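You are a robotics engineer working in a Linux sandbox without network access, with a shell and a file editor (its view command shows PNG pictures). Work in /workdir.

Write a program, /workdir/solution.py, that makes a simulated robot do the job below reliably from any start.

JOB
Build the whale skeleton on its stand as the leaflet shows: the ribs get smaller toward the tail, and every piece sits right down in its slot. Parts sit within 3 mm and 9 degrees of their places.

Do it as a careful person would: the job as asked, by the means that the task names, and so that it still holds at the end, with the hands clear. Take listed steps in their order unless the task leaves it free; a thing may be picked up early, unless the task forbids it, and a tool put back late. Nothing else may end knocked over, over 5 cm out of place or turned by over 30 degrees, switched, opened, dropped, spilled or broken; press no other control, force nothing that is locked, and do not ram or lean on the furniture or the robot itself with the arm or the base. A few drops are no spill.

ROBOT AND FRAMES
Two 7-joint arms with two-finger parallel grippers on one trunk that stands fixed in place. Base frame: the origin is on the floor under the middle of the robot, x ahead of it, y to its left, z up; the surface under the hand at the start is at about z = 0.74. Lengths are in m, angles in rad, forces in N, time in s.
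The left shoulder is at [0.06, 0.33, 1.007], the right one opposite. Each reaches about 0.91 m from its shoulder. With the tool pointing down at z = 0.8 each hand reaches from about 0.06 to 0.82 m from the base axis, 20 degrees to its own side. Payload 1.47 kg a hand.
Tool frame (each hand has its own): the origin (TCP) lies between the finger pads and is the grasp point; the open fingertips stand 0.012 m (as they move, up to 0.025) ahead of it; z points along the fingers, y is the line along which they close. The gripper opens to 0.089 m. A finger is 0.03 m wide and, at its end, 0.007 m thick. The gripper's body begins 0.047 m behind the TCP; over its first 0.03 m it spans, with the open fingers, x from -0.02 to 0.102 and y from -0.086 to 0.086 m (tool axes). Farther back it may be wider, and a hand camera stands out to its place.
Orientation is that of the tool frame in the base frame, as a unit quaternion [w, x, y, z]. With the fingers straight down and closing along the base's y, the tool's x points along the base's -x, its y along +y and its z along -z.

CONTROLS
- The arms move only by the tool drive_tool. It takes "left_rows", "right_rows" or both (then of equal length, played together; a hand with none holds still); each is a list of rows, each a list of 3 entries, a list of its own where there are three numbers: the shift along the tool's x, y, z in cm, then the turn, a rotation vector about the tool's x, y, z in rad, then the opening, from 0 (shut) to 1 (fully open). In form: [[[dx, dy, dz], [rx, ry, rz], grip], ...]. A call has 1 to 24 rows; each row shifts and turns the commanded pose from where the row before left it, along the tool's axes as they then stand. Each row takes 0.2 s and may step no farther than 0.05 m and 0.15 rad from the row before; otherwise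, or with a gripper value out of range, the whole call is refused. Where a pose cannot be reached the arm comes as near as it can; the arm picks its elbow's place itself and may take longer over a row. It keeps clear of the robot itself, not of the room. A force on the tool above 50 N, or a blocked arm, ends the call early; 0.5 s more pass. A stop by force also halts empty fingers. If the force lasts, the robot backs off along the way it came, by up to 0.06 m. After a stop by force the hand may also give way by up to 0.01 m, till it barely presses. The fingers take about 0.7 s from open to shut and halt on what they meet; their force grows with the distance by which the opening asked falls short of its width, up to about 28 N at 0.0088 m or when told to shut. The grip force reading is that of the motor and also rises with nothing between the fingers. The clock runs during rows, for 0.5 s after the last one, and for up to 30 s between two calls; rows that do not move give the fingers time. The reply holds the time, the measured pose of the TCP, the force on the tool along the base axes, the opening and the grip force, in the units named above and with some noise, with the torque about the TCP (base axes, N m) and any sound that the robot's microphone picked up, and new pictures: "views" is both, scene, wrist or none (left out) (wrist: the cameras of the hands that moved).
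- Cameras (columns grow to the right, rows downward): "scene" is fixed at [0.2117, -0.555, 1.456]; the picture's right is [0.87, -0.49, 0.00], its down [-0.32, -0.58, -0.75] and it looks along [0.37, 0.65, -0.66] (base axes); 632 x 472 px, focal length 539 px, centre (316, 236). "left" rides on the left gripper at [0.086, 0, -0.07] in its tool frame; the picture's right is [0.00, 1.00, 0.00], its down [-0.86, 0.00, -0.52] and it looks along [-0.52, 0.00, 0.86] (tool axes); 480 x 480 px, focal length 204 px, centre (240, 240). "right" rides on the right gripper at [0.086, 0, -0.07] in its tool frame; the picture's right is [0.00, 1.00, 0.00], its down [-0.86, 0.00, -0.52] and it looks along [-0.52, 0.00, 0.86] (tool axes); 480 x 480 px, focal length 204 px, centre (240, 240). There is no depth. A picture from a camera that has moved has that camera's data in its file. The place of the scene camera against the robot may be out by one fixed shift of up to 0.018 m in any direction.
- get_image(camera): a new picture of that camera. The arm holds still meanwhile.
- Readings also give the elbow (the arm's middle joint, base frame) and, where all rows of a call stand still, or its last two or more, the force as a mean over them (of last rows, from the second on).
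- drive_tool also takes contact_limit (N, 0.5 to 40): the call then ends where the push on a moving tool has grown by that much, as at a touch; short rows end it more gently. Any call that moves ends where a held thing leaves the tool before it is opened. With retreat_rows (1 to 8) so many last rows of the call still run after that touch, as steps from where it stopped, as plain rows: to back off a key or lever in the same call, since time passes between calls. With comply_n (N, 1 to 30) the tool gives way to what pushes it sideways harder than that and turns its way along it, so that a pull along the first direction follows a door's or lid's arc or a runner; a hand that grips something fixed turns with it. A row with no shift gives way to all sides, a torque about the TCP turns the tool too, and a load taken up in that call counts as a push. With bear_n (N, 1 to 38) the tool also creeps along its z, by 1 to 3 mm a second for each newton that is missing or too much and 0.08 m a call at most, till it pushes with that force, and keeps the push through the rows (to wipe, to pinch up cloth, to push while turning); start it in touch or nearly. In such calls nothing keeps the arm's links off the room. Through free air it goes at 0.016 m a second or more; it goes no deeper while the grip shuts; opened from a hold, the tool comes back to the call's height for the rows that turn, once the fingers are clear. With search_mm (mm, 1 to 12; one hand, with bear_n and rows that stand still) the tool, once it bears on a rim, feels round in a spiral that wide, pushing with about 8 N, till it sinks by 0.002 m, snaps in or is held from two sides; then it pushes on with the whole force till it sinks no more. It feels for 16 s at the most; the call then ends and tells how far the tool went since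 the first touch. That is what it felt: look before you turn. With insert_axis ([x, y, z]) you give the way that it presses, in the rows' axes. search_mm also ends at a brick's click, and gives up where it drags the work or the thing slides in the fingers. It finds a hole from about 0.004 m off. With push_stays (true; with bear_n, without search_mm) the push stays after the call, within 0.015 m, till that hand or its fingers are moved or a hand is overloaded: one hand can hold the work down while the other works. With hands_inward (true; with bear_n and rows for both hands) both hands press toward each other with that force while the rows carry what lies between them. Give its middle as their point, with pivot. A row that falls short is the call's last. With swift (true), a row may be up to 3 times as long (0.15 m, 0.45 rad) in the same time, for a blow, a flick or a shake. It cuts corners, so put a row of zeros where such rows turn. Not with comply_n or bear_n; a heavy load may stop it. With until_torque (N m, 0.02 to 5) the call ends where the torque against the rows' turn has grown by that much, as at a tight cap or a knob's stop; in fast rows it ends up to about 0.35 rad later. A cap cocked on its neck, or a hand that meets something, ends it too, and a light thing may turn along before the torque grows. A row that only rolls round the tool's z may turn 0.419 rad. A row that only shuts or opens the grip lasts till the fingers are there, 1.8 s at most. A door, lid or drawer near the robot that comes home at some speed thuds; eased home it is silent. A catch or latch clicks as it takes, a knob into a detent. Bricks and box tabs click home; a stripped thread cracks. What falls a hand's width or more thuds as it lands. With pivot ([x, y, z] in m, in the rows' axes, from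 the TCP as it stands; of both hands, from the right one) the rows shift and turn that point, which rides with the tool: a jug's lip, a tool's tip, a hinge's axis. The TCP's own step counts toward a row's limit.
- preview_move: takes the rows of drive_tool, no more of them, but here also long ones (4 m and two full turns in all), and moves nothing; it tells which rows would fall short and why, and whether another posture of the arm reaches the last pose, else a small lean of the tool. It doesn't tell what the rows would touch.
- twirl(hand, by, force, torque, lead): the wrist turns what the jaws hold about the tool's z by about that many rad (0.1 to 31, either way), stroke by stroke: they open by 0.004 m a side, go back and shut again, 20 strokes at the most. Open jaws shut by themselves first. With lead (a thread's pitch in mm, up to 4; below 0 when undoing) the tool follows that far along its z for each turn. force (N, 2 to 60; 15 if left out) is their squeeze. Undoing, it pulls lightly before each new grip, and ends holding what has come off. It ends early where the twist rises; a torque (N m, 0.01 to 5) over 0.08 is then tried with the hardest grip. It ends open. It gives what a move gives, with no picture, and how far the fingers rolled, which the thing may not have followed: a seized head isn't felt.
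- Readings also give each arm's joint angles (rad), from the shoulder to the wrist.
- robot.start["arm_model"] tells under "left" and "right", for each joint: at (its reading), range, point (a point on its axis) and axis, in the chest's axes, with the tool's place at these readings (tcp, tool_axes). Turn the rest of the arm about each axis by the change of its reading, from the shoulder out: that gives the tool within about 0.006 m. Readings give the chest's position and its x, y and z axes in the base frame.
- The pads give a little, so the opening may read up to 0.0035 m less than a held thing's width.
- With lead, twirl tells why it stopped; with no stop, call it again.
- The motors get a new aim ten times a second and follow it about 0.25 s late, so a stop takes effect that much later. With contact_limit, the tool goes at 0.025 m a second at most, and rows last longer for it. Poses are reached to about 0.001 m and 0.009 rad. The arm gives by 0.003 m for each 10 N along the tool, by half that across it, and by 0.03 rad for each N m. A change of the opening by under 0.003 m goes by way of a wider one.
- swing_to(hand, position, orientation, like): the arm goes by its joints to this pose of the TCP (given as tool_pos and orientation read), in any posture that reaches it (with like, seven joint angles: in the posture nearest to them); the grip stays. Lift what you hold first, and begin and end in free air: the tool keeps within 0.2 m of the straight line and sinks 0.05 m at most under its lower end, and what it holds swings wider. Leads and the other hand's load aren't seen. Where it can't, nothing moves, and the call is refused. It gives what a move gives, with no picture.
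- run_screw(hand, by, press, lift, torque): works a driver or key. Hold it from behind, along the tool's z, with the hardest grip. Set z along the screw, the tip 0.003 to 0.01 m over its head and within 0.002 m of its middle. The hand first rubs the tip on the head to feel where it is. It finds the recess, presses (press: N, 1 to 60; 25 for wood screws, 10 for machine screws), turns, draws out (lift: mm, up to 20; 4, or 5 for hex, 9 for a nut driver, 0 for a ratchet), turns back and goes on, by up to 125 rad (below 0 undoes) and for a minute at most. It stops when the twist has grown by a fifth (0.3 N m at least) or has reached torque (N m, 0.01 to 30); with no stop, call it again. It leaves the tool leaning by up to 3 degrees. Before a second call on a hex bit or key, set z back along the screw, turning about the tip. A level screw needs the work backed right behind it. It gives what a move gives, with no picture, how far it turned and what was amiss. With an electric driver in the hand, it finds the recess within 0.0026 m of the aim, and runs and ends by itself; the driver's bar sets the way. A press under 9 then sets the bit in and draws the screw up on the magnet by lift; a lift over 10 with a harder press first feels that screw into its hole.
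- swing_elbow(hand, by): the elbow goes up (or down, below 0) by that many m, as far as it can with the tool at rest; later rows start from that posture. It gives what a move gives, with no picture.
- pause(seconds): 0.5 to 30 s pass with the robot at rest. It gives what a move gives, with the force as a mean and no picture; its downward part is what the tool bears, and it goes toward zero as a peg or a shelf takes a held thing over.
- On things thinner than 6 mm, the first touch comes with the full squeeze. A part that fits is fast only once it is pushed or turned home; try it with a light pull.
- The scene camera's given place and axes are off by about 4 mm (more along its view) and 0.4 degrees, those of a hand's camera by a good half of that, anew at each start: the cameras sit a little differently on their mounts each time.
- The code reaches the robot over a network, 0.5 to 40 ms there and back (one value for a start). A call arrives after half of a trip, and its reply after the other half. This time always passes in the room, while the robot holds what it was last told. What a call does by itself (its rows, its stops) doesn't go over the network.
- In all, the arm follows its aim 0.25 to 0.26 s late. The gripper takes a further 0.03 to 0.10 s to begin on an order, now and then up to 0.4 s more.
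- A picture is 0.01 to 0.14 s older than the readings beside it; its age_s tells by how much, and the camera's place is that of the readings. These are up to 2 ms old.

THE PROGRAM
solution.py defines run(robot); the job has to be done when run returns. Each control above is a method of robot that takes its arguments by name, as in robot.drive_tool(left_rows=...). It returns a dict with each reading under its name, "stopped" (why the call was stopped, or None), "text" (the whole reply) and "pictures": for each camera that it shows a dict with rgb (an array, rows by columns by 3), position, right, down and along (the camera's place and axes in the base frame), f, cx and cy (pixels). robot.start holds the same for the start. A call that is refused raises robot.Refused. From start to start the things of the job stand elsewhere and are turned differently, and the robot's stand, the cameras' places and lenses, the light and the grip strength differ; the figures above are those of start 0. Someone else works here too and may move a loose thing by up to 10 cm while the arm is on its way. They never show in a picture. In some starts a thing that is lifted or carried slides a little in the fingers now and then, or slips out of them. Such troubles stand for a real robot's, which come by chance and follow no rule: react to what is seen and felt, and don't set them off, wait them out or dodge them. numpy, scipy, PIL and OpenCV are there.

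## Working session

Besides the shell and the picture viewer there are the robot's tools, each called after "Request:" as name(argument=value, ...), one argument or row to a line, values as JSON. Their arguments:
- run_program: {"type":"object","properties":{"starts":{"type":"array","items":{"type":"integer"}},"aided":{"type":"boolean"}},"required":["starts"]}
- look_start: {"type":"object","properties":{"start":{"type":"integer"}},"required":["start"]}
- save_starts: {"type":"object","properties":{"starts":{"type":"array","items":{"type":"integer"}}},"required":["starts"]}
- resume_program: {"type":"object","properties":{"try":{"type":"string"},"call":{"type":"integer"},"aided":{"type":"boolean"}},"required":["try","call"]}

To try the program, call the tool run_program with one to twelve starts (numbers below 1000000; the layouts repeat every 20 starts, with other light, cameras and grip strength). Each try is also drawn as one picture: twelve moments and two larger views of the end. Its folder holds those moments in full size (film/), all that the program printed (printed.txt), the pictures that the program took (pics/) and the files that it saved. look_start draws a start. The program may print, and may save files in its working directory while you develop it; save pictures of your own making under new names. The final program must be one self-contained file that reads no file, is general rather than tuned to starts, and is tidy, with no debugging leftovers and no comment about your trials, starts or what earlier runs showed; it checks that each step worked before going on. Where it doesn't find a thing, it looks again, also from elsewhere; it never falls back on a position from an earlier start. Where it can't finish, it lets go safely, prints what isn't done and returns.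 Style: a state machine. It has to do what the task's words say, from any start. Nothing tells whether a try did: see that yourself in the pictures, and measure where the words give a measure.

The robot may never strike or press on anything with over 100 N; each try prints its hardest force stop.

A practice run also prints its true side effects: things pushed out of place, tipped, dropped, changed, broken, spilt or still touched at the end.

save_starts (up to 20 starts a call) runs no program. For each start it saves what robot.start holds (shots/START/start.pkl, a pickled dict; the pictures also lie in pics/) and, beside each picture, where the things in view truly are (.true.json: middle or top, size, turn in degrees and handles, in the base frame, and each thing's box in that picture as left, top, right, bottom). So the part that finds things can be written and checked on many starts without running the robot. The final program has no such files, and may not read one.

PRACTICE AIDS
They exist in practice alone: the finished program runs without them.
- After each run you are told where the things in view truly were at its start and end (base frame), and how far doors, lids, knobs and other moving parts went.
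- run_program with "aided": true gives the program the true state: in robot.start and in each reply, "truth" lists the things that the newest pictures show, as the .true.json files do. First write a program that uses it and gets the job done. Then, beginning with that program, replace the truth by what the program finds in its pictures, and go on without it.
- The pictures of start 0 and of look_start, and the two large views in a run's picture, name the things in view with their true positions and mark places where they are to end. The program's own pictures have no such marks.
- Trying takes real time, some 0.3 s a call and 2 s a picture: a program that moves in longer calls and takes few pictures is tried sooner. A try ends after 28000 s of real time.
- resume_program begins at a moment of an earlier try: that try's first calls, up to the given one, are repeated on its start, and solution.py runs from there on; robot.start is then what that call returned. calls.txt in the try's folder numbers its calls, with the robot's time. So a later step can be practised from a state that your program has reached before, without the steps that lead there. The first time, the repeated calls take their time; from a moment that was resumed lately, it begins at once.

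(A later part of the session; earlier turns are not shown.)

```bash
cd /workdir && cat src/k_machine.py src/z_run.py
```

```text
# ---------------------------------------------------------------- the state machine

TOUCH = 4.0  # N
POISE = 2.5  # over a ledge, where a piece is lined up
SQUEEZE = 14.0  # under a piece's width, where the fingers are sent for their full force


class Builder:
    """Each state is a method that returns the name of the next state, or raises a Setback that names it."""

    SETBACKS_A_STEP = 20

    def __init__(self, robot):
        self.arms = [Arm(robot, side) for side in ('left', 'right')]
        self.arm = self.arms[0]  # the one at work; the other is at home
        self.steps = leaflet_steps()
        self.setbacks = collections.Counter()
        self.scene = self.step = self.grasp = None
        self.overviews = []
        self.places = []         # where to look next for a missing piece
        self.stand_known = True
        self.misses = 0          # how often the piece in the hand has not gone in
        self.presses = 0         # how often in a row the spine has been pressed

    def run(self, state='overview'):
        while state != 'end':
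            try:
                state = getattr(self, state)()
            except Setback as setback:
                print(f'{self.step.name if self.step else "start"}, {state}: {setback}')
                self.setbacks[self.step] += 1
                state = setback.state if self.setbacks[self.step] <= self.SETBACKS_A_STEP else 'give_up'

    # ---- helpers

    def go(self, goal):
        if not travel(self.scene.space(), self.arm, goal):
            raise Blocked('there is no free way')

    def send_home(self, arm):
        if max(apart(arm.pose, arm.home)) < 20:
            return
        if not (travel(self.scene.space(), arm, arm.home) if self.scene else arm.swing(arm.home)):
            self.arm = arm
            raise Blocked('there is no way home')

    def use(self, arm):
        self.send_home(self.arms[1 - self.arms.index(arm)])
        self.arm = arm

    def look_round(self, target, bearings, radius, height):
        """Views of a point from a circle over it; bearing 0 is on the robot's side."""
        if not self.arm.grasp:
            self.use(min(self.arms, key=lambda arm: np.linalg.norm((arm.chain.shoulder - target)[:2]) - 70 * (arm is self.arm)))
        eyes = [target + transform(turn('z', bearing), np.array([-radius, 0, height])) for bearing in bearings]
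        return [view for eye in eyes for view in look_from(self.scene.space(), self.arm, eye, target)]

    def held(self):
        return Piece(self.grasp.piece.kind, self.arm.pose @ invert(self.grasp.tool))

    def see_held(self, view, slack):
        """Finds how the piece sits in the fingers, and tells whether the view shows it.

        It may slide between the pads and, unless it hangs from them, swivel; slack widens the small rest of its leeway.
        """
        def fit_within(shifts, turns):
            pads = view.tool @ shift(z=fingertip(self.grasp.width) - 6)
            return Fit([view], [self.held()], Leeway(pads, shifts, turns), self.scene.things())

        swivel = 3 if self.grasp.piece.kind in (SPINE, *FLAT_KINDS) else 0.15 * slack
        fit = fit_within((0.2 * slack, 0.15, 2.5), (0.1 * slack, swivel, 0.1 * slack))
        if fit.score < 0.3:
            wide = fit_within((2, 0.7, 4), (3, 8, 3))
            fit = wide if wide.score > max(0.35, fit.score + 0.2) else fit
        if fit.score > 0.25:
            self.grasp.tool = invert(fit.pose) @ view.tool
        return fit.score > 0.1

    def forget(self, piece, reason):
        self.scene.pieces.remove(piece)
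        self.places = [np.append(piece.middle[:2], self.scene.mat.pose[2, 3])]
        raise Setback('seek', reason)

    def let_go(self, pose, step=None):
        """Opens the fingers a little and draws them clear; the piece is taken to be at the pose."""
        arm, piece = self.arm, self.grasp.piece
        arm.grasp = None
        piece.pose, piece.step = pose, step
        self.scene.pieces.insert(0, piece)
        arm.set_opening(self.grasp.width + EASE)
        back = arm.aim @ shift(z=-25)
        arm.follow([back, raised(back, 25)], 5)

    def loose_pieces(self):
        return [piece for piece in self.scene.pieces if piece.kind is self.step.kind and not piece.step]

    def seats(self):
        return [self.scene.base.pose @ self.step.seat @ twin for twin in self.step.kind.twins]

    def seat(self):
        """Where the held piece is to sit, turned the way that it is held."""
        return min(self.seats(), key=lambda seat: apart(seat, self.grasp.goal)[1])

    def height(self):
        """How far the held piece is over its goal."""
        return self.arm.pose[2, 3] - self.grasp.put[2, 3]

    def thread(self, ledges, end, pass_ledge):
        """Lowers the held piece past the ledges, to a height over its goal, and tells whether it got there."""
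        for ledge, low in zip(ledges, [ledge + POISE for ledge in ledges[1:]] + [end]):
            self.arm.settle(raised(self.grasp.put, ledge + POISE), self.grasp.origin, contact_limit=TOUCH)
            if not pass_ledge(ledge, low):
                self.arm.follow([raised(self.arm.aim, ledges[0] + ABOVE - self.height())], 3)
                return False
        return True

    def pass_by_touch(self, ledge, low):
        """Over firm ground, a piece that catches is felt."""
        return not self.arm.steer(raised(self.grasp.put, low), self.grasp.origin, contact_limit=TOUCH) or self.height() < ledge - 5

    def pass_by_feel(self, ledge, low):
        """A tab with little play is slid over its slot till it sinks; its tip lags a little behind the hand."""
        arm, grasp = self.arm, self.grasp
        if self.pass_by_touch(ledge, low):
            return True
        rim, across = self.height(), grasp.goal[:3, 2]
        for way in (1, 1, -1, -1, -1, -1, -1, 1, 1):
            arm.slide(1.5 * way * across)
            if self.height() < rim - 0.8:
                aside = (self.held().pose - grasp.goal)[:3, 3] @ across - 0.6 * way
                grasp.goal = frame(aside * across) @ grasp.goal
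                arm.follow([raised(grasp.put, self.height())], 1)
                return not arm.follow([raised(grasp.put, low)], 2, contact_limit=TOUCH) or self.height() < ledge - 5
        return False

    def sinks_to(self, height, tolerance):
        """Beyond the legs, a piece that catches tips the whale: it goes down just a little, and the camera tells."""
        touched = self.arm.steer(raised(self.grasp.put, height), self.grasp.origin, contact_limit=TOUCH)
        return not touched and self.scene.tilt([self.arm.look()], self.step.overhang, [self.held()]) < tolerance

    def pass_by_sight(self, ledge, low):
        return self.sinks_to(ledge - 4, 1.1)

    def pass_by_tapping(self, ledge, low):
        """A slot with little play is tried on its post again and again. Once an upper post guides it, only its heading can be off."""
        arm, grasp, goal = self.arm, self.grasp, self.grasp.goal
        for change in (0, 1, -1, 0, 2, -2, 0, 0):
            if self.sinks_to(ledge - 3, 0.6) and self.sinks_to(ledge - 6, 0.9):
                return True
            arm.follow([raised(grasp.put, ledge + POISE)], 2)
            if ledge < grasp.piece.kind.depth:
                grasp.goal = goal @ turn('z', 0.4 * change)
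            else:
                self.take_aim(arm.look())
                grasp.goal = grasp.goal @ shift(x=0.3 * change)
            arm.settle(raised(grasp.put, ledge + POISE), grasp.origin, contact_limit=TOUCH)
        return False

    def take_aim(self, view):
        """Puts the held piece's goal where the view shows its seat."""
        scene, grasp = self.scene, self.grasp
        if not (scene.follow_stand([view], grasp.goal[:3, 3], 0.7, [self.held()]) and scene.is_level([view], 2, [self.held()])):
            self.misses += 1
            raise Setback('find_stand' if self.misses < 6 else 'put_back', 'the stand is not as it was')
        grasp.goal = self.seat()
        if self.step.on_spine:
            fit = scene.fit([view], scene.whale(), grasp.goal[:3, 3], (0.5, 0.3, 0.05), (0, 0, 0.25), [self.held()])
            grasp.goal = fit.motion @ grasp.goal

    def left_to_do(self):
        done = [piece.step for piece in self.scene.pieces] if self.scene else []
        return [step for step in self.steps if step not in done]

    # ---- finding the kit

    def overview(self):
        """Finds the mat and the base from high up; each time it comes here, it looks from other places."""
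        x, y = np.array([400, 120]) + bool(self.overviews) * RANDOM.uniform((-100, -150), (120, 300))
        for arm in self.arms:
            self.use(arm)
            if arm.swing(pointing_down((x, arm.sign * y, 1120), arm.sign * 90)):
                self.overviews.append(arm.look())
                if arm.mat_tone is None:
                    arm.mat_tone = find_mat_tone(self.overviews[-1])
        mat = all(arm.mat_tone is not None for arm in self.arms) and find_mat(self.overviews, TABLE_HEIGHT)
        base = mat and find_base(self.overviews, mat)
        if not base:
            raise Setback('overview', 'the mat and the base are not in sight')
        self.scene = Scene(mat, base)
        return 'survey'

    def survey(self):
        """Looks the mat over with both hands, learns how their cameras sit, and finds the pieces."""
        scene, views = self.scene, []
        width, length = scene.mat.half_size
        for arm in self.arms[::-1]:
            self.use(arm)
            for x, y, z, pitch in ((0, -90, 215, 0), (70, 0, 215, 0), (-10, 0, 235, 25), (0, 90, 215, 0), (-30, 190, 200, -25)):
                views += look_from(scene.space(), arm, scene.on_base(x, arm.sign * y, z), scene.on_base(0, 0, 0), (pitch,))
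            for x, y in ((-0.9, 0.26), (-0.9, 0.76), (0.9, 0.76), (0.9, 0.26)):
                y *= arm.sign * length
                views += look_from(scene.space(), arm, scene.on_mat(x * width, y, 250), scene.on_mat(0, y, 0))
        if calibrate(views, self.arms, scene.base) < 0.6:
            raise Setback('overview', 'the views do not agree on the base')
        scene.mat = find_mat(views + self.overviews, scene.base.pose[2, 3] - BASE_HEIGHT) or scene.mat
        scene.take_stock(views, [step.kind for step in self.steps])
        self.overviews = []
        return 'choose'

    def seek(self):
        """Looks for the missing pieces at the next place: first where one was last, then all over the mat."""
        scene = self.scene
        self.places = self.places or [scene.on_mat(0, y * scene.mat.half_size[1], 0) for y in (0, 0.6, -0.6)]
        centre, phase = self.places.pop(0), RANDOM.uniform(-25, 25)
        views = self.look_round(centre, phase + np.arange(-120, 240, 60), 135, 255)
        missing = (collections.Counter(step.kind for step in self.steps)
                   - collections.Counter(piece.kind for piece in scene.pieces))
        for kind in sorted(missing, key=lambda kind: -kind.radius):
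            piece = scene.search(views, centre, kind)
            if piece:
                scene.pieces.insert(0, piece)
                close = self.look_round(piece.middle, phase + np.array([-90, 0, 90, 180]), 80, 160)
                fit = fit_loose(close + views, piece, (1.5, 1.5, 1.5), np.full(3, 120 / kind.radius), scene.things())
                if fit.score > 0.45:
                    piece.pose = fit.pose
                    self.places = []
                    return 'choose'
                scene.pieces.remove(piece)
        raise Setback('choose', 'no missing piece is here')

    def find_stand(self):
        """Measures anew where the stand is and whether the spine lies level on it."""
        scene, held = self.scene, [self.held()] if self.arm.grasp else []
        self.stand_known = False
        middle = scene.on_base(0, 0, 40)
        views = self.look_round(middle, (-35, 35), 150, 200)
        if not (scene.follow_stand(views, middle, 2.5, held)
                or scene.fit(views, [scene.base], middle, (0.5, 0.5, 0.05), (0, 0, 0.2), held).score > 0.45):
            views += self.look_round(middle, RANDOM.uniform(-20, 20) + np.array([100, 180, 260]), 130, 240)
            base = find_base(views, scene.mat)
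            if not base:
                raise Setback('find_stand', 'the base is not in sight')
            turned = base.pose[:3, 1] @ scene.base.pose[:3, 1] < 0
            base.pose[2, 3] = scene.base.pose[2, 3]
            scene.move_stand(base.pose @ turn('z', 180 * turned) @ invert(scene.base.pose))
            scene.follow_stand(views, base.middle, 2.5, held)
        self.check_level(views, 1.2)
        self.stand_known = True
        return 'carry' if held else 'choose'

    def check_level(self, views, tolerance):
        if not self.scene.is_level(views, tolerance):
            raise Setback('put_back' if self.arm.grasp else 'press_spine' if self.presses < 4 else 'give_up', 'the spine is not level')
        self.presses = 0

    # ---- setting one piece

    def choose(self):
        """Picks the leaflet's next step, a piece for it, an arm and a grasp."""
        if not self.stand_known:
            return 'find_stand'
        self.step = step = next(iter(self.left_to_do()), None)
        if not step:
            return 'inspect'
        if not self.loose_pieces():
            return 'seek'
        self.misses = 0
        for piece in self.loose_pieces():
            space = self.scene.space(piece)
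            grasps = list_grasps(space, piece, step.kind.holds, self.seats())
            for grasp in grasps:
                camera_inward = -step.overhang * grasp.put[:3, 0] @ self.scene.base.pose[:3, 1]
                grasp.cost += RANDOM.exponential(0.1 * self.setbacks[step]) - (0.8 if step.kind in FLAT_KINDS else 0.1) * camera_inward
            self.grasp = choose_grasp(space, self.arms, grasps)
            if self.grasp:
                return 'approach'
        return 'relay'

    def relay(self):
        """No grasp brings a piece straight to its seat, so one has to be laid aside first."""
        for piece in self.loose_pieces():
            space = self.scene.space(piece)
            self.grasp = choose_righting(space, self.arms, piece) or choose_laying(space, self.arms, piece)
            if self.grasp:
                self.grasp.relay = True
                return 'approach'
        raise Setback('give_up', 'no grasp gets hold of the piece')

    def approach(self):
        """Brings the hand over the piece and looks whether it is still there."""
        grasp, piece = self.grasp, self.grasp.piece
        self.use(grasp.arm)
        self.arm.opening = grasp.opening
        hover, views = grasp.take @ shift(z=-HOVER), []
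        face = piece.pose[:3, 2] * np.sign(piece.pose[:3, 2] @ (self.arm.chain.shoulder - piece.middle))
        if abs(unit(transform(hover, CAMERA[:3, 3]) - piece.middle) @ face) < 0.25:
            if any(travel(self.scene.space(), self.arm, frame(side * face + 25 * UP) @ hover) for side in (70, -70)):
                views.append(self.arm.look())
        self.go(hover)
        views.append(self.arm.look())
        fit = Fit(views, [piece], Leeway(frame(piece.middle), (0.8, 0.8, 0.3), (0.5, 0.5, 0.8)), self.scene.things())
        if fit.score < 0.35:
            self.forget(piece, 'the piece is not where it was')
        piece.pose = fit.pose
        return 'grip'

    def grip(self):
        arm, grasp = self.arm, self.grasp
        take = grasp.take
        if not arm.follow([take @ shift(z=5 - HOVER), take @ shift(z=-4)], 5, contact_limit=TOUCH):
            arm.steer(take, contact_limit=TOUCH)
        if offset(take, arm.pose)[2] > -2:
            with contextlib.suppress(Blocked):
                arm.set_opening(grasp.width - SQUEEZE)
            if abs(arm.width - grasp.width) < 3 + grasp.relay:
                # The fingers centre the piece and turn it square; the rest of the hand's error stays in the grasp.
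                grasp.tool = nudged(grasp.tool, offset(take, arm.pose) * [1, 0, 1, 0, 1, 0])
                self.scene.pieces.remove(grasp.piece)
                arm.grasp = grasp
                return 'lift'
            arm.set_opening(grasp.opening)
        arm.follow([take @ shift(z=-HOVER)], 6)
        self.forget(grasp.piece, 'the fingers did not get the piece')

    def lift(self):
        lifted = self.grasp.lifted(self.scene.space())
        self.arm.follow([raised(self.arm.aim, 30) if lifted is None else lifted], 5)
        if not (self.grasp.relay or self.see_held(self.arm.look(), 3)):
            raise Setback('put_back', 'the piece is not in the fingers as it should be')
        return 'carry'

    def carry(self):
        if not self.grasp.relay:
            self.grasp.goal = self.seat()
        self.go(raised(self.grasp.put, self.step.kind.depth + ABOVE))
        return 'lay_aside' if self.grasp.relay else 'align'

    def lay_aside(self):
        self.arm.follow([raised(self.grasp.put, -3)], 3, contact_limit=2)
        self.let_go(self.grasp.goal)
        self.forget(self.grasp.piece, 'the piece is laid aside for a better grasp')

    def align(self):
        """Measures the piece in the fingers and its seat in one picture."""
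        view = self.arm.look()
        if not self.see_held(view, 3 if self.misses else 1):
            raise Setback('put_back', 'the piece is not in the fingers as it should be')
        self.take_aim(view)
        if self.step.kind is LEG:
            self.grasp.goal = self.grasp.goal @ shift(x=(0, 0, 2, -2)[self.misses % 4])
        return 'insert'

    def insert(self):
        """Lowers the piece into its seat and lets it go. What rests on the spine falls the last bit, so as not to tip it."""
        grasp, step = self.grasp, self.step
        end = DROP if step.on_spine else -3
        if step.overhang:
            way = self.pass_by_tapping if step.kind in FLAT_KINDS else self.pass_by_sight
        else:
            way = self.pass_by_feel if step.kind is LEG else self.pass_by_touch
        if not self.thread(step.kind.ledges, end, way):
            self.misses += 1
            self.stand_known = self.misses < 6
            raise Setback('align' if self.stand_known else 'put_back', 'the piece does not go in')
        if step.overhang:
            self.arm.steer(raised(grasp.put, end), grasp.origin, contact_limit=TOUCH)
        self.let_go(self.scene.base.pose @ step.seat, step)
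        return 'verify'

    def verify(self):
        """Looks, from just over it, whether the piece sits in its seat."""
        piece, view = self.grasp.piece, self.arm.look()
        self.scene.follow_stand([view], piece.middle, 2.0 if piece.kind is LEG else 0.5)
        self.stand_known = self.step.on_spine
        fit = self.scene.fit_seated([view], piece)
        return 'choose' if fit.score > 0.25 and fit.deviation[2] < 3.5 else 'examine'

    def examine(self):
        """Looks at a doubtful piece from several sides."""
        piece = self.grasp.piece
        views = self.look_round(piece.pose[:3, 3] + 20 * UP, (-60, 0, 60), 120, 150)
        self.scene.follow_stand(views, piece.middle, 1.5)
        self.judge(views, piece)
        return 'choose'

    def judge(self, views, piece):
        """Raises a Setback unless the views show the piece in its seat."""
        fit = max((self.scene.fit_seated(views, piece, slack) for slack in (1, 4)), key=lambda fit: fit.score)
        if fit.score < 0.25:
            self.forget(piece, f'the {piece.step.name} is not in its seat')
        distance, degrees = apart(piece.pose, fit.pose)
        if distance > 2.5 or degrees > 7:
            name, piece.pose, piece.step = piece.step.name, fit.pose, None
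            self.scene.pieces.sort(key=lambda other: other is not piece)
            raise Setback('choose', f'the {name} is {distance:.0f} mm and {degrees:.0f} degrees off')

    # ---- troubles

    def dropped(self):
        """The piece has left the fingers: it may have fallen into its seat, or else it has to be found."""
        arm, grasp = self.arm, self.grasp
        if apart(arm.pose, grasp.put)[0] < grasp.piece.kind.depth + ABOVE + 5 and not grasp.relay:
            self.let_go(self.scene.base.pose @ self.step.seat, self.step)
            return 'examine'
        arm.grasp = None
        came_from = (grasp.take - arm.pose)[:2, 3]
        under = arm.pose[:2, 3] + unit(came_from) * min(70, np.linalg.norm(came_from))
        self.places = [np.append(under, self.scene.mat.pose[2, 3])]
        arm.set_opening(grasp.width + EASE)
        arm.follow([raised(arm.aim, 30)], 8)
        return 'seek'

    def blocked(self):
        """The arm did not get where it was sent: it frees itself and lifts its elbow, and the way is planned anew."""
        arm = self.arm
        if not arm.grasp:
            arm.opening = arm.width
        if self.scene and not self.scene.space().fits(arm.aim, hand_boxes(arm.width), 2 * MARGIN, arm.grasp and arm.grasp.held()):
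            with contextlib.suppress(Blocked):
                arm.follow([raised(arm.aim, 25)], 5, contact_limit=10)
        arm.raise_elbow()
        if not self.scene or self.scene.unseen:
            return 'survey' if self.scene else 'overview'
        self.misses += 1
        if arm.grasp:
            return 'carry' if self.misses < 4 else 'put_back'
        return 'choose'

    def put_back(self):
        """Sets the piece down where it was taken."""
        grasp = self.grasp
        grasp.goal = grasp.piece.pose
        self.go(raised(grasp.put, RAIL_HEIGHT + ABOVE))
        self.see_held(self.arm.look(), 3)
        for aside in (0, 0.5, -0.5, 1, -1, 1.5, -1.5):
            grasp.goal = grasp.piece.pose @ shift(z=aside)
            if self.thread([RAIL_HEIGHT], -3, self.pass_by_touch):
                break
        else:
            self.arm.follow([raised(grasp.put, -3)], 2, contact_limit=TOUCH)
        self.let_go(grasp.goal)
        return 'choose'

    def press_spine(self):
        """The spine may have left a leg, sideways or lengthwise. By each leg it is pinched to the middle, then pressed and drawn."""
        scene, arm = self.scene, self.arm
        points = np.vstack([piece.surface for piece in scene.whale()])
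        self.presses += 1
        self.stand_known = False
        for end in (-1, 1):
            top = scene.on_base(0, end * 45, 0)
            top[2] = points[np.linalg.norm((points - top)[:, :2], axis=1) < 12, 2].max()
            poses = [frame(top, scene.base.pose[:3, :3]) @ pointing_down(fingertip(0) * UP, way * end) for way in (90, -90)]
            arm.opening = 36
            touching = next((pose for pose in poses if travel(scene.space(), arm, raised(pose, 30))), None)
            if touching is None:
                raise Blocked('there is no free way')
            arm.settle(raised(touching, -8), (0, 0, 0), contact_limit=TOUCH)
            for opening in (24, 16, 0, 20):
                arm.set_opening(opening)
            arm.follow([raised(touching, 25)], 5)
            arm.set_opening(0)
            arm.follow([raised(touching, -3)], 2, contact_limit=3)
            arm.slide(end * 6 * scene.base.pose[:3, 1])
            arm.follow([raised(arm.aim, 5), raised(touching, 40)], 5)
        return 'choose'

    # ---- the end

    def inspect(self):
        """Looks the whole whale over from both sides."""
        scene, views = self.scene, []
        for along, bearings in ((-110, (-20, 70, 160)), (0, (0, 180)), (110, (20, -70, -160))):
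            views += self.look_round(scene.on_base(0, along, 100), bearings, 115, 150)
        scene.follow_stand(views, scene.on_base(0, 0, 40), 1.0)
        self.check_level(views, 0.8)
        for piece in [piece for piece in scene.pieces if piece.step.on_spine]:
            self.judge(views, piece)
        for arm in self.arms:
            self.send_home(arm)
        print('The whale is built.')
        return 'end'

    def give_up(self):
        """Sets down what is held, clears the hands away and tells what is left."""
        def lower_and_open():
            self.arm.follow([raised(self.arm.aim, self.scene.mat.pose[2, 3] - self.arm.aim[2, 3])], 4, contact_limit=2)
            self.let_go(self.held().pose)

        for action in (self.put_back, lower_and_open):
            if self.arm.grasp:
                with contextlib.suppress(Setback):
                    action()
        for arm in self.arms:
            with contextlib.suppress(Setback):
                self.send_home(arm)
        print('Not done:', ', '.join(step.name for step in self.left_to_do()) or 'the last check of the whale')
        return 'end'


def run(robot):
    Builder(robot).run()
```

```bash
cd /workdir && cat src/g_view.py src/h_fit.py
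```

```text
# ---------------------------------------------------------------- pictures

OPPONENT = np.array([unit(np.array(row, float)) for row in ((1, 1, 1), (1, -1, 0), (1, 1, -2))], np.float32)


def sample(image, pixels, interpolation=cv2.INTER_LINEAR):
    """The image's values at a grid of places."""
    return cv2.remap(image, (pixels - 0.5).astype(np.float32), None, interpolation, borderMode=cv2.BORDER_REPLICATE)


def ramp(values, low, high):
    return np.clip((values - low) / (high - low), 0, 1)


def tones(rgb):
    """Per pixel, the logarithms of red over green, of green over blue, and of green."""
    red, green, blue = np.log(cv2.GaussianBlur(rgb, (0, 0), 0.6) + 4).transpose(2, 0, 1)
    return np.dstack([red - green, green - blue, green])


class View:
    """A picture from a hand's camera."""

    PALM_SLOPE = 0.73  # below this the gripper's body fills the picture

    def __init__(self, arm, picture):
        self.arm = arm
        axes = np.array([picture[key] for key in ('right', 'down', 'along')], float).T
        self.tool = frame(arm.pose[:3, 3], Rotation.from_matrix(axes @ CAMERA[:3, :3].T).as_matrix())
        self.focal, self.centre = picture['f'], np.array([picture['cx'], picture['cy']])
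        self.rgb = np.asarray(picture['rgb'], np.float32)
        self.fingers = hand_boxes(arm.width)[:14]
        self.limits = np.array([self.rgb.shape[1] - 4, self.centre[1] + self.PALM_SLOPE * self.focal])

    def camera(self, mount=None):
        return nudged(self.tool @ CAMERA, (self.arm.mount if mount is None else mount)[:6])

    @property
    def eye(self):
        return self.camera()[:3, 3]

    def project(self, points, mount=None):
        mount = self.arm.mount if mount is None else mount
        local = transform(invert(self.camera(mount)), points)
        return self.centre + self.focal * (1 + mount[6]) * local[..., :2] / np.maximum(local[..., 2:], 1.0)

    def rays(self, pixels):
        slopes = (pixels - self.centre) / (self.focal * (1 + self.arm.mount[6]))
        return np.c_[slopes, np.ones(len(slopes))] @ self.camera()[:3, :3].T

    def on_level(self, pixels, height):
        """Where the rays through the pixels meet a level plane."""
        rays = self.rays(pixels)
        return self.eye + rays * (height - self.eye[2]) / np.minimum(rays[:, 2:], -0.05)

    def behind_fingers(self, points):
        eye = transform(invert(self.tool), self.eye)
        sight = transform(invert(self.tool), points)[:, None, None] - eye + 1e-9
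        shares = (self.fingers - eye) / sight
        enter, leave = shares.min(axis=2).max(axis=2), shares.max(axis=2).min(axis=2)
        return ((enter < leave) & (enter < 1) & (leave > 0)).any(axis=1)

    def sees(self, points, pieces=()):
        """Which points are in the picture, with neither the hand nor one of the pieces in front."""
        pixels, eye = self.project(points), self.eye
        seen = ((pixels > 4) & (pixels < self.limits)).all(axis=1)
        seen[seen] = ~self.behind_fingers(points[seen])
        sights = unit(points - eye)
        for piece in pieces:
            to_middle = piece.middle - eye
            if not (seen & (np.linalg.norm(np.cross(sights, to_middle), axis=1) < piece.kind.radius)).any():
                continue
            inverse = invert(piece.pose)
            for plate in piece.kind.plates:
                seen[seen] = ~plate.blocks(transform(inverse, points[seen]), transform(inverse, eye))
        return seen

    def uncovered(self, pieces=()):
        """A mask of the pixels that show neither the hand nor one of the pieces."""
        covered = np.zeros(self.rgb.shape[:2], np.uint8)
        covered[int(self.limits[1]):] = 1
        for corners in box_corners(self.fingers):
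            cv2.fillConvexPoly(covered, cv2.convexHull(self.project(transform(self.tool, corners)).astype(np.int32)), 1)
        for piece in pieces:
            for plate in piece.kind.plates:
                for z in np.linspace(plate.bottom, plate.top, 4):
                    loops = [transform(piece.pose @ shift(z=z), np.pad(loop, ((0, 0), (0, 1)))) for loop in plate.loops]
                    cv2.fillPoly(covered, [self.project(loop).astype(np.int32) for loop in loops], 1)
        return cv2.dilate(covered, np.ones((3, 3)), borderValue=1) == 0

    def colours(self):
        """How much each pixel looks like each material, judged against the mat's tone."""
        red, yellow, light = (tones(self.rgb) - self.arm.mat_tone).transpose(2, 0, 1)
        pale = ramp(yellow - 0.73 * red + 0.06 * light, -0.25, -0.19)
        darker = cv2.morphologyEx(light, cv2.MORPH_BLACKHAT, cv2.getStructuringElement(cv2.MORPH_ELLIPSE, (41, 41)))
        grey = ramp(red - yellow, 0.08, 0.2) * ramp(red, 0.36, 0.3) * ramp(yellow, 0.06, 0.0)
        return {'mat': ramp(np.hypot(red, yellow), 0.16, 0.1),
                'wood': ramp(red, 0.12, 0.26) * ramp(yellow + 0.1 * np.maximum(light, 0), 0.02, 0.08) * pale,
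                'stained': ramp(red, 0.26, 0.34) * (1 - pale),
                'black': np.maximum(grey, ramp(darker, 0.25, 0.7) * ramp(red + yellow, 0.6, 0.45))}

    def standing_out(self):
        """How much each pixel differs from its wider surroundings."""
        difference = tones(self.rgb) - tones(np.float32(cv2.medianBlur(np.uint8(self.rgb), 51)))
        return ramp(np.linalg.norm(difference * [3, 3, 1], axis=2), 0.12, 0.28)

    def covered_by(self, pose, half_size):
        """A mask of the pixels in which a level rectangle lies."""
        pixels = np.indices(self.rgb.shape[1::-1]).T.reshape(-1, 2) + 0.5
        inside = np.abs(transform(invert(pose), self.on_level(pixels, pose[2, 3]))[:, :2]) < half_size
        return inside.all(axis=1).reshape(self.rgb.shape[:2])

    def grain(self):
        """Per pixel, the products xx, xy and yy of the gradient, which level off at clear edges."""
        smooth = cv2.GaussianBlur(self.rgb, (0, 0), 0.6) @ OPPONENT.T * np.float32([0.5, 1.5, 1.5])
        x, y = (cv2.Sobel(smooth, cv2.CV_32F, *order, scale=1 / 8) for order in ((1, 0), (0, 1)))
        products = np.dstack([(a * b).sum(axis=2) for a, b in ((x, x), (x, y), (y, y))])
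        return products / (products[..., :1] + products[..., 2:] + (1.5 + 0.06 * smooth[..., :1]) ** 2)

# ---------------------------------------------------------------- fitting shapes to pictures

RANDOM = np.random.default_rng(0)
BRIGHTNESS_WEIGHT = {'wood': 0.4, 'black': 0.8, 'stained': 0.1}  # the base's edges have a dark bevel


def motions(steps):
    """A pose for each row of shifts and rotation vectors."""
    poses = np.tile(np.eye(4), (len(steps), 1, 1))
    poses[:, :3, :3], poses[:, :3, 3] = Rotation.from_rotvec(steps[:, 3:]).as_matrix(), steps[:, :3]
    return poses


def transform_each(poses, points):
    return points @ poses[:, :3, :3].swapaxes(1, 2) + poses[:, None, :3, 3]


class Leeway:
    """How far something may have moved: spreads along and about the axes of a pivot frame."""

    def __init__(self, pivot, shifts, turns):
        self.pivot = pivot
        self.spread = np.maximum(np.r_[shifts, np.radians(turns)], 1e-5)

    def motions(self, deviations):
        """The motions, in the robot's frame, for deviations that are counted in spreads."""
        return self.pivot @ motions(np.atleast_2d(deviations) * self.spread) @ invert(self.pivot)


class Outline:
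    """Points on those edges of a piece that a view shows, and where the picture has them."""

    SPACING = 2.5  # pixels
    SHARED_ERROR = 0.15  # the part of a point's variance that all points of its edge have in common

    def __init__(self, view, piece, others):
        self.view, self.colour = view, piece.kind.colour
        starts, ends = transform(piece.pose, piece.kind.edges[:2])
        first, second = piece.kind.edges[2:] @ piece.pose[:3, :3].T
        first_faces, second_faces = (((view.eye - starts) * normals).sum(axis=1) > 0 for normals in (first, second))
        outer = first_faces != second_faces
        shown = outer | first_faces & ((first * second).sum(axis=1) < 0.6)
        lengths = np.linalg.norm(view.project(ends) - view.project(starts), axis=1)
        counts = (np.minimum(lengths, 600) / self.SPACING).astype(int) * shown
        edge = np.repeat(np.arange(len(counts)), counts)
        share = (np.arange(len(edge)) - np.repeat(np.cumsum(counts) - counts, counts) + 0.5) / counts[edge]
        points = starts[edge] + share[:, None] * (ends - starts)[edge]
        seen = view.sees(points, others)
        self.points, self.edge, self.outer = points[seen], edge[seen], outer[edge[seen]]
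        self.pixels = view.project(self.points)
        along, outward = (view.project(self.points + 0.01 * unit(direction)[self.edge]) - self.pixels
                          for direction in (ends - starts, first + second))
        self.tangents = unit(along)
        normals = self.tangents[:, ::-1] * [1, -1]
        self.normals = normals * np.sign((normals * outward).sum(axis=1) + 1e-12)[:, None]

    def __len__(self):
        return len(self.points)

    def agreement(self, moves, step=1):
        """For each motion, how many of the points lie on edges of the right direction and colour."""
        pixels = self.view.project(transform_each(moves, self.points[::step]))
        normals, outer = self.normals[::step], self.outer[::step]
        x, y = normals.T
        edge = (sample(self.view.grain, pixels) * np.c_[1.5 * x * x - 0.5, 3 * x * y, 1.5 * y * y - 0.5]).sum(axis=2)
        inside, outside = (sample(self.view.colours[self.colour], pixels + side * outer[:, None] * normals)
                           for side in (-1.6, 1.6))
        return len(self) * (edge * (0.3 + 0.7 * inside) + 0.4 * (inside - outside) + 0.3 * (inside - 1)).mean(axis=1)

    def measure(self, reach):
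        """Finds the picture's edge within reach pixels of each point, and how much to trust it."""
        steps = np.arange(-reach - 1, reach + 1.01, 0.25)
        lines = self.pixels[:, None] + steps[:, None] * self.normals[:, None]
        profiles = sum(sample(self.view.rgb, lines + aside * self.tangents[:, None], cv2.INTER_CUBIC)
                       for aside in (-0.8, 0, 0.8)) / 3 @ OPPONENT.T * [BRIGHTNESS_WEIGHT[self.colour], 1, 1]
        slopes = np.linalg.norm(profiles[:, 6:] - profiles[:, :-6], axis=2)
        before, here, after, steps = slopes[:, :-2], slopes[:, 1:-1], slopes[:, 2:], steps[4:-4]
        peaks = np.where((here >= before) & (here > after), here * np.exp(-0.5 * (steps / (0.6 * reach)) ** 2), 0)
        best = np.arange(len(self)), peaks.argmax(axis=1)
        bend = np.minimum(before[best] - 2 * here[best] + after[best], -1e-6)
        offsets = steps[best[1]] + np.clip(0.125 * (before[best] - after[best]) / bend, -0.25, 0.25)
        self.found = self.pixels + offsets[:, None] * self.normals
        _, near = cKDTree(self.pixels).query(self.found, k=[min(k, len(self)) for k in range(1, 6)])
        parallel = np.abs((self.normals[near] * self.normals[:, None]).sum(axis=2)) > 0.8
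        to_rival = np.abs(((self.found[:, None] - self.pixels[near]) * self.normals[near]).sum(axis=2))
        lead = np.where(parallel & (self.edge[near] != self.edge[:, None]), to_rival, 99).min(axis=1) - np.abs(offsets)
        self.weights = (peaks[best] > 0) * ramp(here[best], 2, 10) * ramp(lead, 0, 2.5)
        self.weights /= 1 + self.SHARED_ERROR * np.bincount(self.edge, self.weights)[self.edge]

    def errors(self, move, mount=None):
        return ((self.view.project(transform(move, self.points), mount) - self.found) * self.normals).sum(axis=1)


def outlines_of(views, pieces, others=(), reach=None):
    outlines = [Outline(view, piece, [*pieces, *others]) for view in views for piece in pieces]
    outlines = [outline for outline in outlines if len(outline) > 3]
    for outline in outlines if reach else ():
        outline.measure(reach)
    return outlines


def robust_solve(errors, weights, start, tolerance):
    """Least squares on pixel errors, for unknowns that are counted in spreads of their prior."""
    unknowns = start.copy()
    first = errors(unknowns)
    jacobian = np.array([errors(unknowns + 1e-3 * step) - first for step in np.eye(len(start))]).T / 1e-3
    for _ in range(6):
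        left = first + jacobian @ (unknowns - start)
        weighted = jacobian.T * weights / (1 + (left / tolerance) ** 2) / (0.25 + tolerance ** 2)
        information = weighted @ jacobian + np.eye(len(start))
        unknowns -= np.linalg.solve(information, weighted @ left + unknowns)
    return unknowns, np.linalg.inv(information)


class Fit:
    """The one motion of some pieces, within a leeway, that best agrees with the views."""

    STRAYING = 0.004  # what a squared spread of deviation costs, against the share of agreeing points

    def __init__(self, views, pieces, leeway, others=(), tries=3):
        self.views, self.pieces, self.leeway = views, pieces, leeway
        self.others = [other for other in others if other not in pieces]
        results = [self.refine(start) for start in self.rough_starts(tries)]
        self.score, self.count, deviations, covariance = max(
            results, key=lambda result: result[0] - self.STRAYING * result[2] @ result[2])
        self.motion = leeway.motions(deviations)[0]
        self.pose = self.motion @ pieces[0].pose
        self.deviation = deviations * leeway.spread
        self.doubt = np.sqrt(np.diag(covariance)) * leeway.spread

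    def rough_starts(self, count):
        """A few distinct deviations that agree best with the pictures."""
        outlines = outlines_of(self.views, self.pieces, self.others)
        points = np.vstack([outline.points for outline in outlines] + [self.leeway.pivot[:3, 3]])

        def ranked(pool):
            moves = self.leeway.motions(pool)
            agreement = sum(outline.agreement(moves, 1 + len(points) // 500) for outline in outlines) / len(points)
            return pool[np.argsort(self.STRAYING * (pool ** 2).sum(axis=1) - agreement)]

        pool = RANDOM.normal(size=(500, 6)) * RANDOM.uniform(0.1, 1.5, (500, 1))
        for width in (0.35, 0.15):
            pool = ranked(pool)[:25]
            pool = np.vstack([pool, (pool + width * RANDOM.normal(size=(10, 25, 6))).reshape(-1, 6)])
        pool = ranked(pool)[:100]
        places = transform_each(self.leeway.motions(pool), points[::10])
        chosen = [0]
        for k in range(len(pool)):
            if len(chosen) < count and np.linalg.norm(places[chosen] - places[k], axis=2).mean(axis=1).min() > 1.5:
                chosen.append(k)
        return pool[chosen]

    def refine(self, deviations):
        def move(unknowns):
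            return self.leeway.motions(unknowns)[0] @ invert(motion)

        for reach in (2.5, 1.75, 1.25):
            motion = self.leeway.motions(deviations)[0]
            moved = [Piece(piece.kind, motion @ piece.pose) for piece in self.pieces]
            outlines = outlines_of(self.views, moved, self.others, reach)
            if not outlines:
                return 0.0, 0, np.zeros(6), np.eye(6)
            deviations, covariance = robust_solve(
                lambda unknowns: np.concatenate([outline.errors(move(unknowns)) for outline in outlines]),
                np.concatenate([outline.weights for outline in outlines]), deviations, reach / 4)
        count = sum(map(len, outlines))
        score = sum(outline.agreement(move(deviations)[None])[0] for outline in outlines) / (count + 10)
        return score, count, deviations, covariance


MOUNT_SPREAD = np.array([2.5, 2.5, 2.5, 0.004, 0.004, 0.004, 0.004])


def calibrate(views, arms, base):
    """Finds how the cameras sit on their mounts, with the base's pose. Tells the share of edge points that fit."""
    leeway, first_pose = Leeway(base.pose, (5, 5, 5), (0.02, 0.02, 3)), base.pose

    def unpack(unknowns):
        return leeway.motions(unknowns[:6])[0] @ first_pose, dict(zip(arms, unknowns[6:].reshape(-1, 7) * MOUNT_SPREAD))

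    def errors(unknowns):
        pose, mounts = unpack(unknowns)
        return np.concatenate([outline.errors(pose @ invert(base.pose), mounts[outline.view.arm]) for outline in outlines])

    unknowns = np.concatenate([np.zeros(6)] + [arm.mount / MOUNT_SPREAD for arm in arms])
    for reach in (6, 4, 3, 2, 1.5, 1.5):
        outlines = outlines_of(views, [base], (), reach)
        unknowns, _ = robust_solve(errors, np.concatenate([outline.weights for outline in outlines]), unknowns, reach / 4)
        share = np.mean(np.abs(errors(unknowns)) < 0.6)
        base.pose, mounts = unpack(unknowns)
        for arm in arms:
            arm.mount = mounts[arm]
    return share
```

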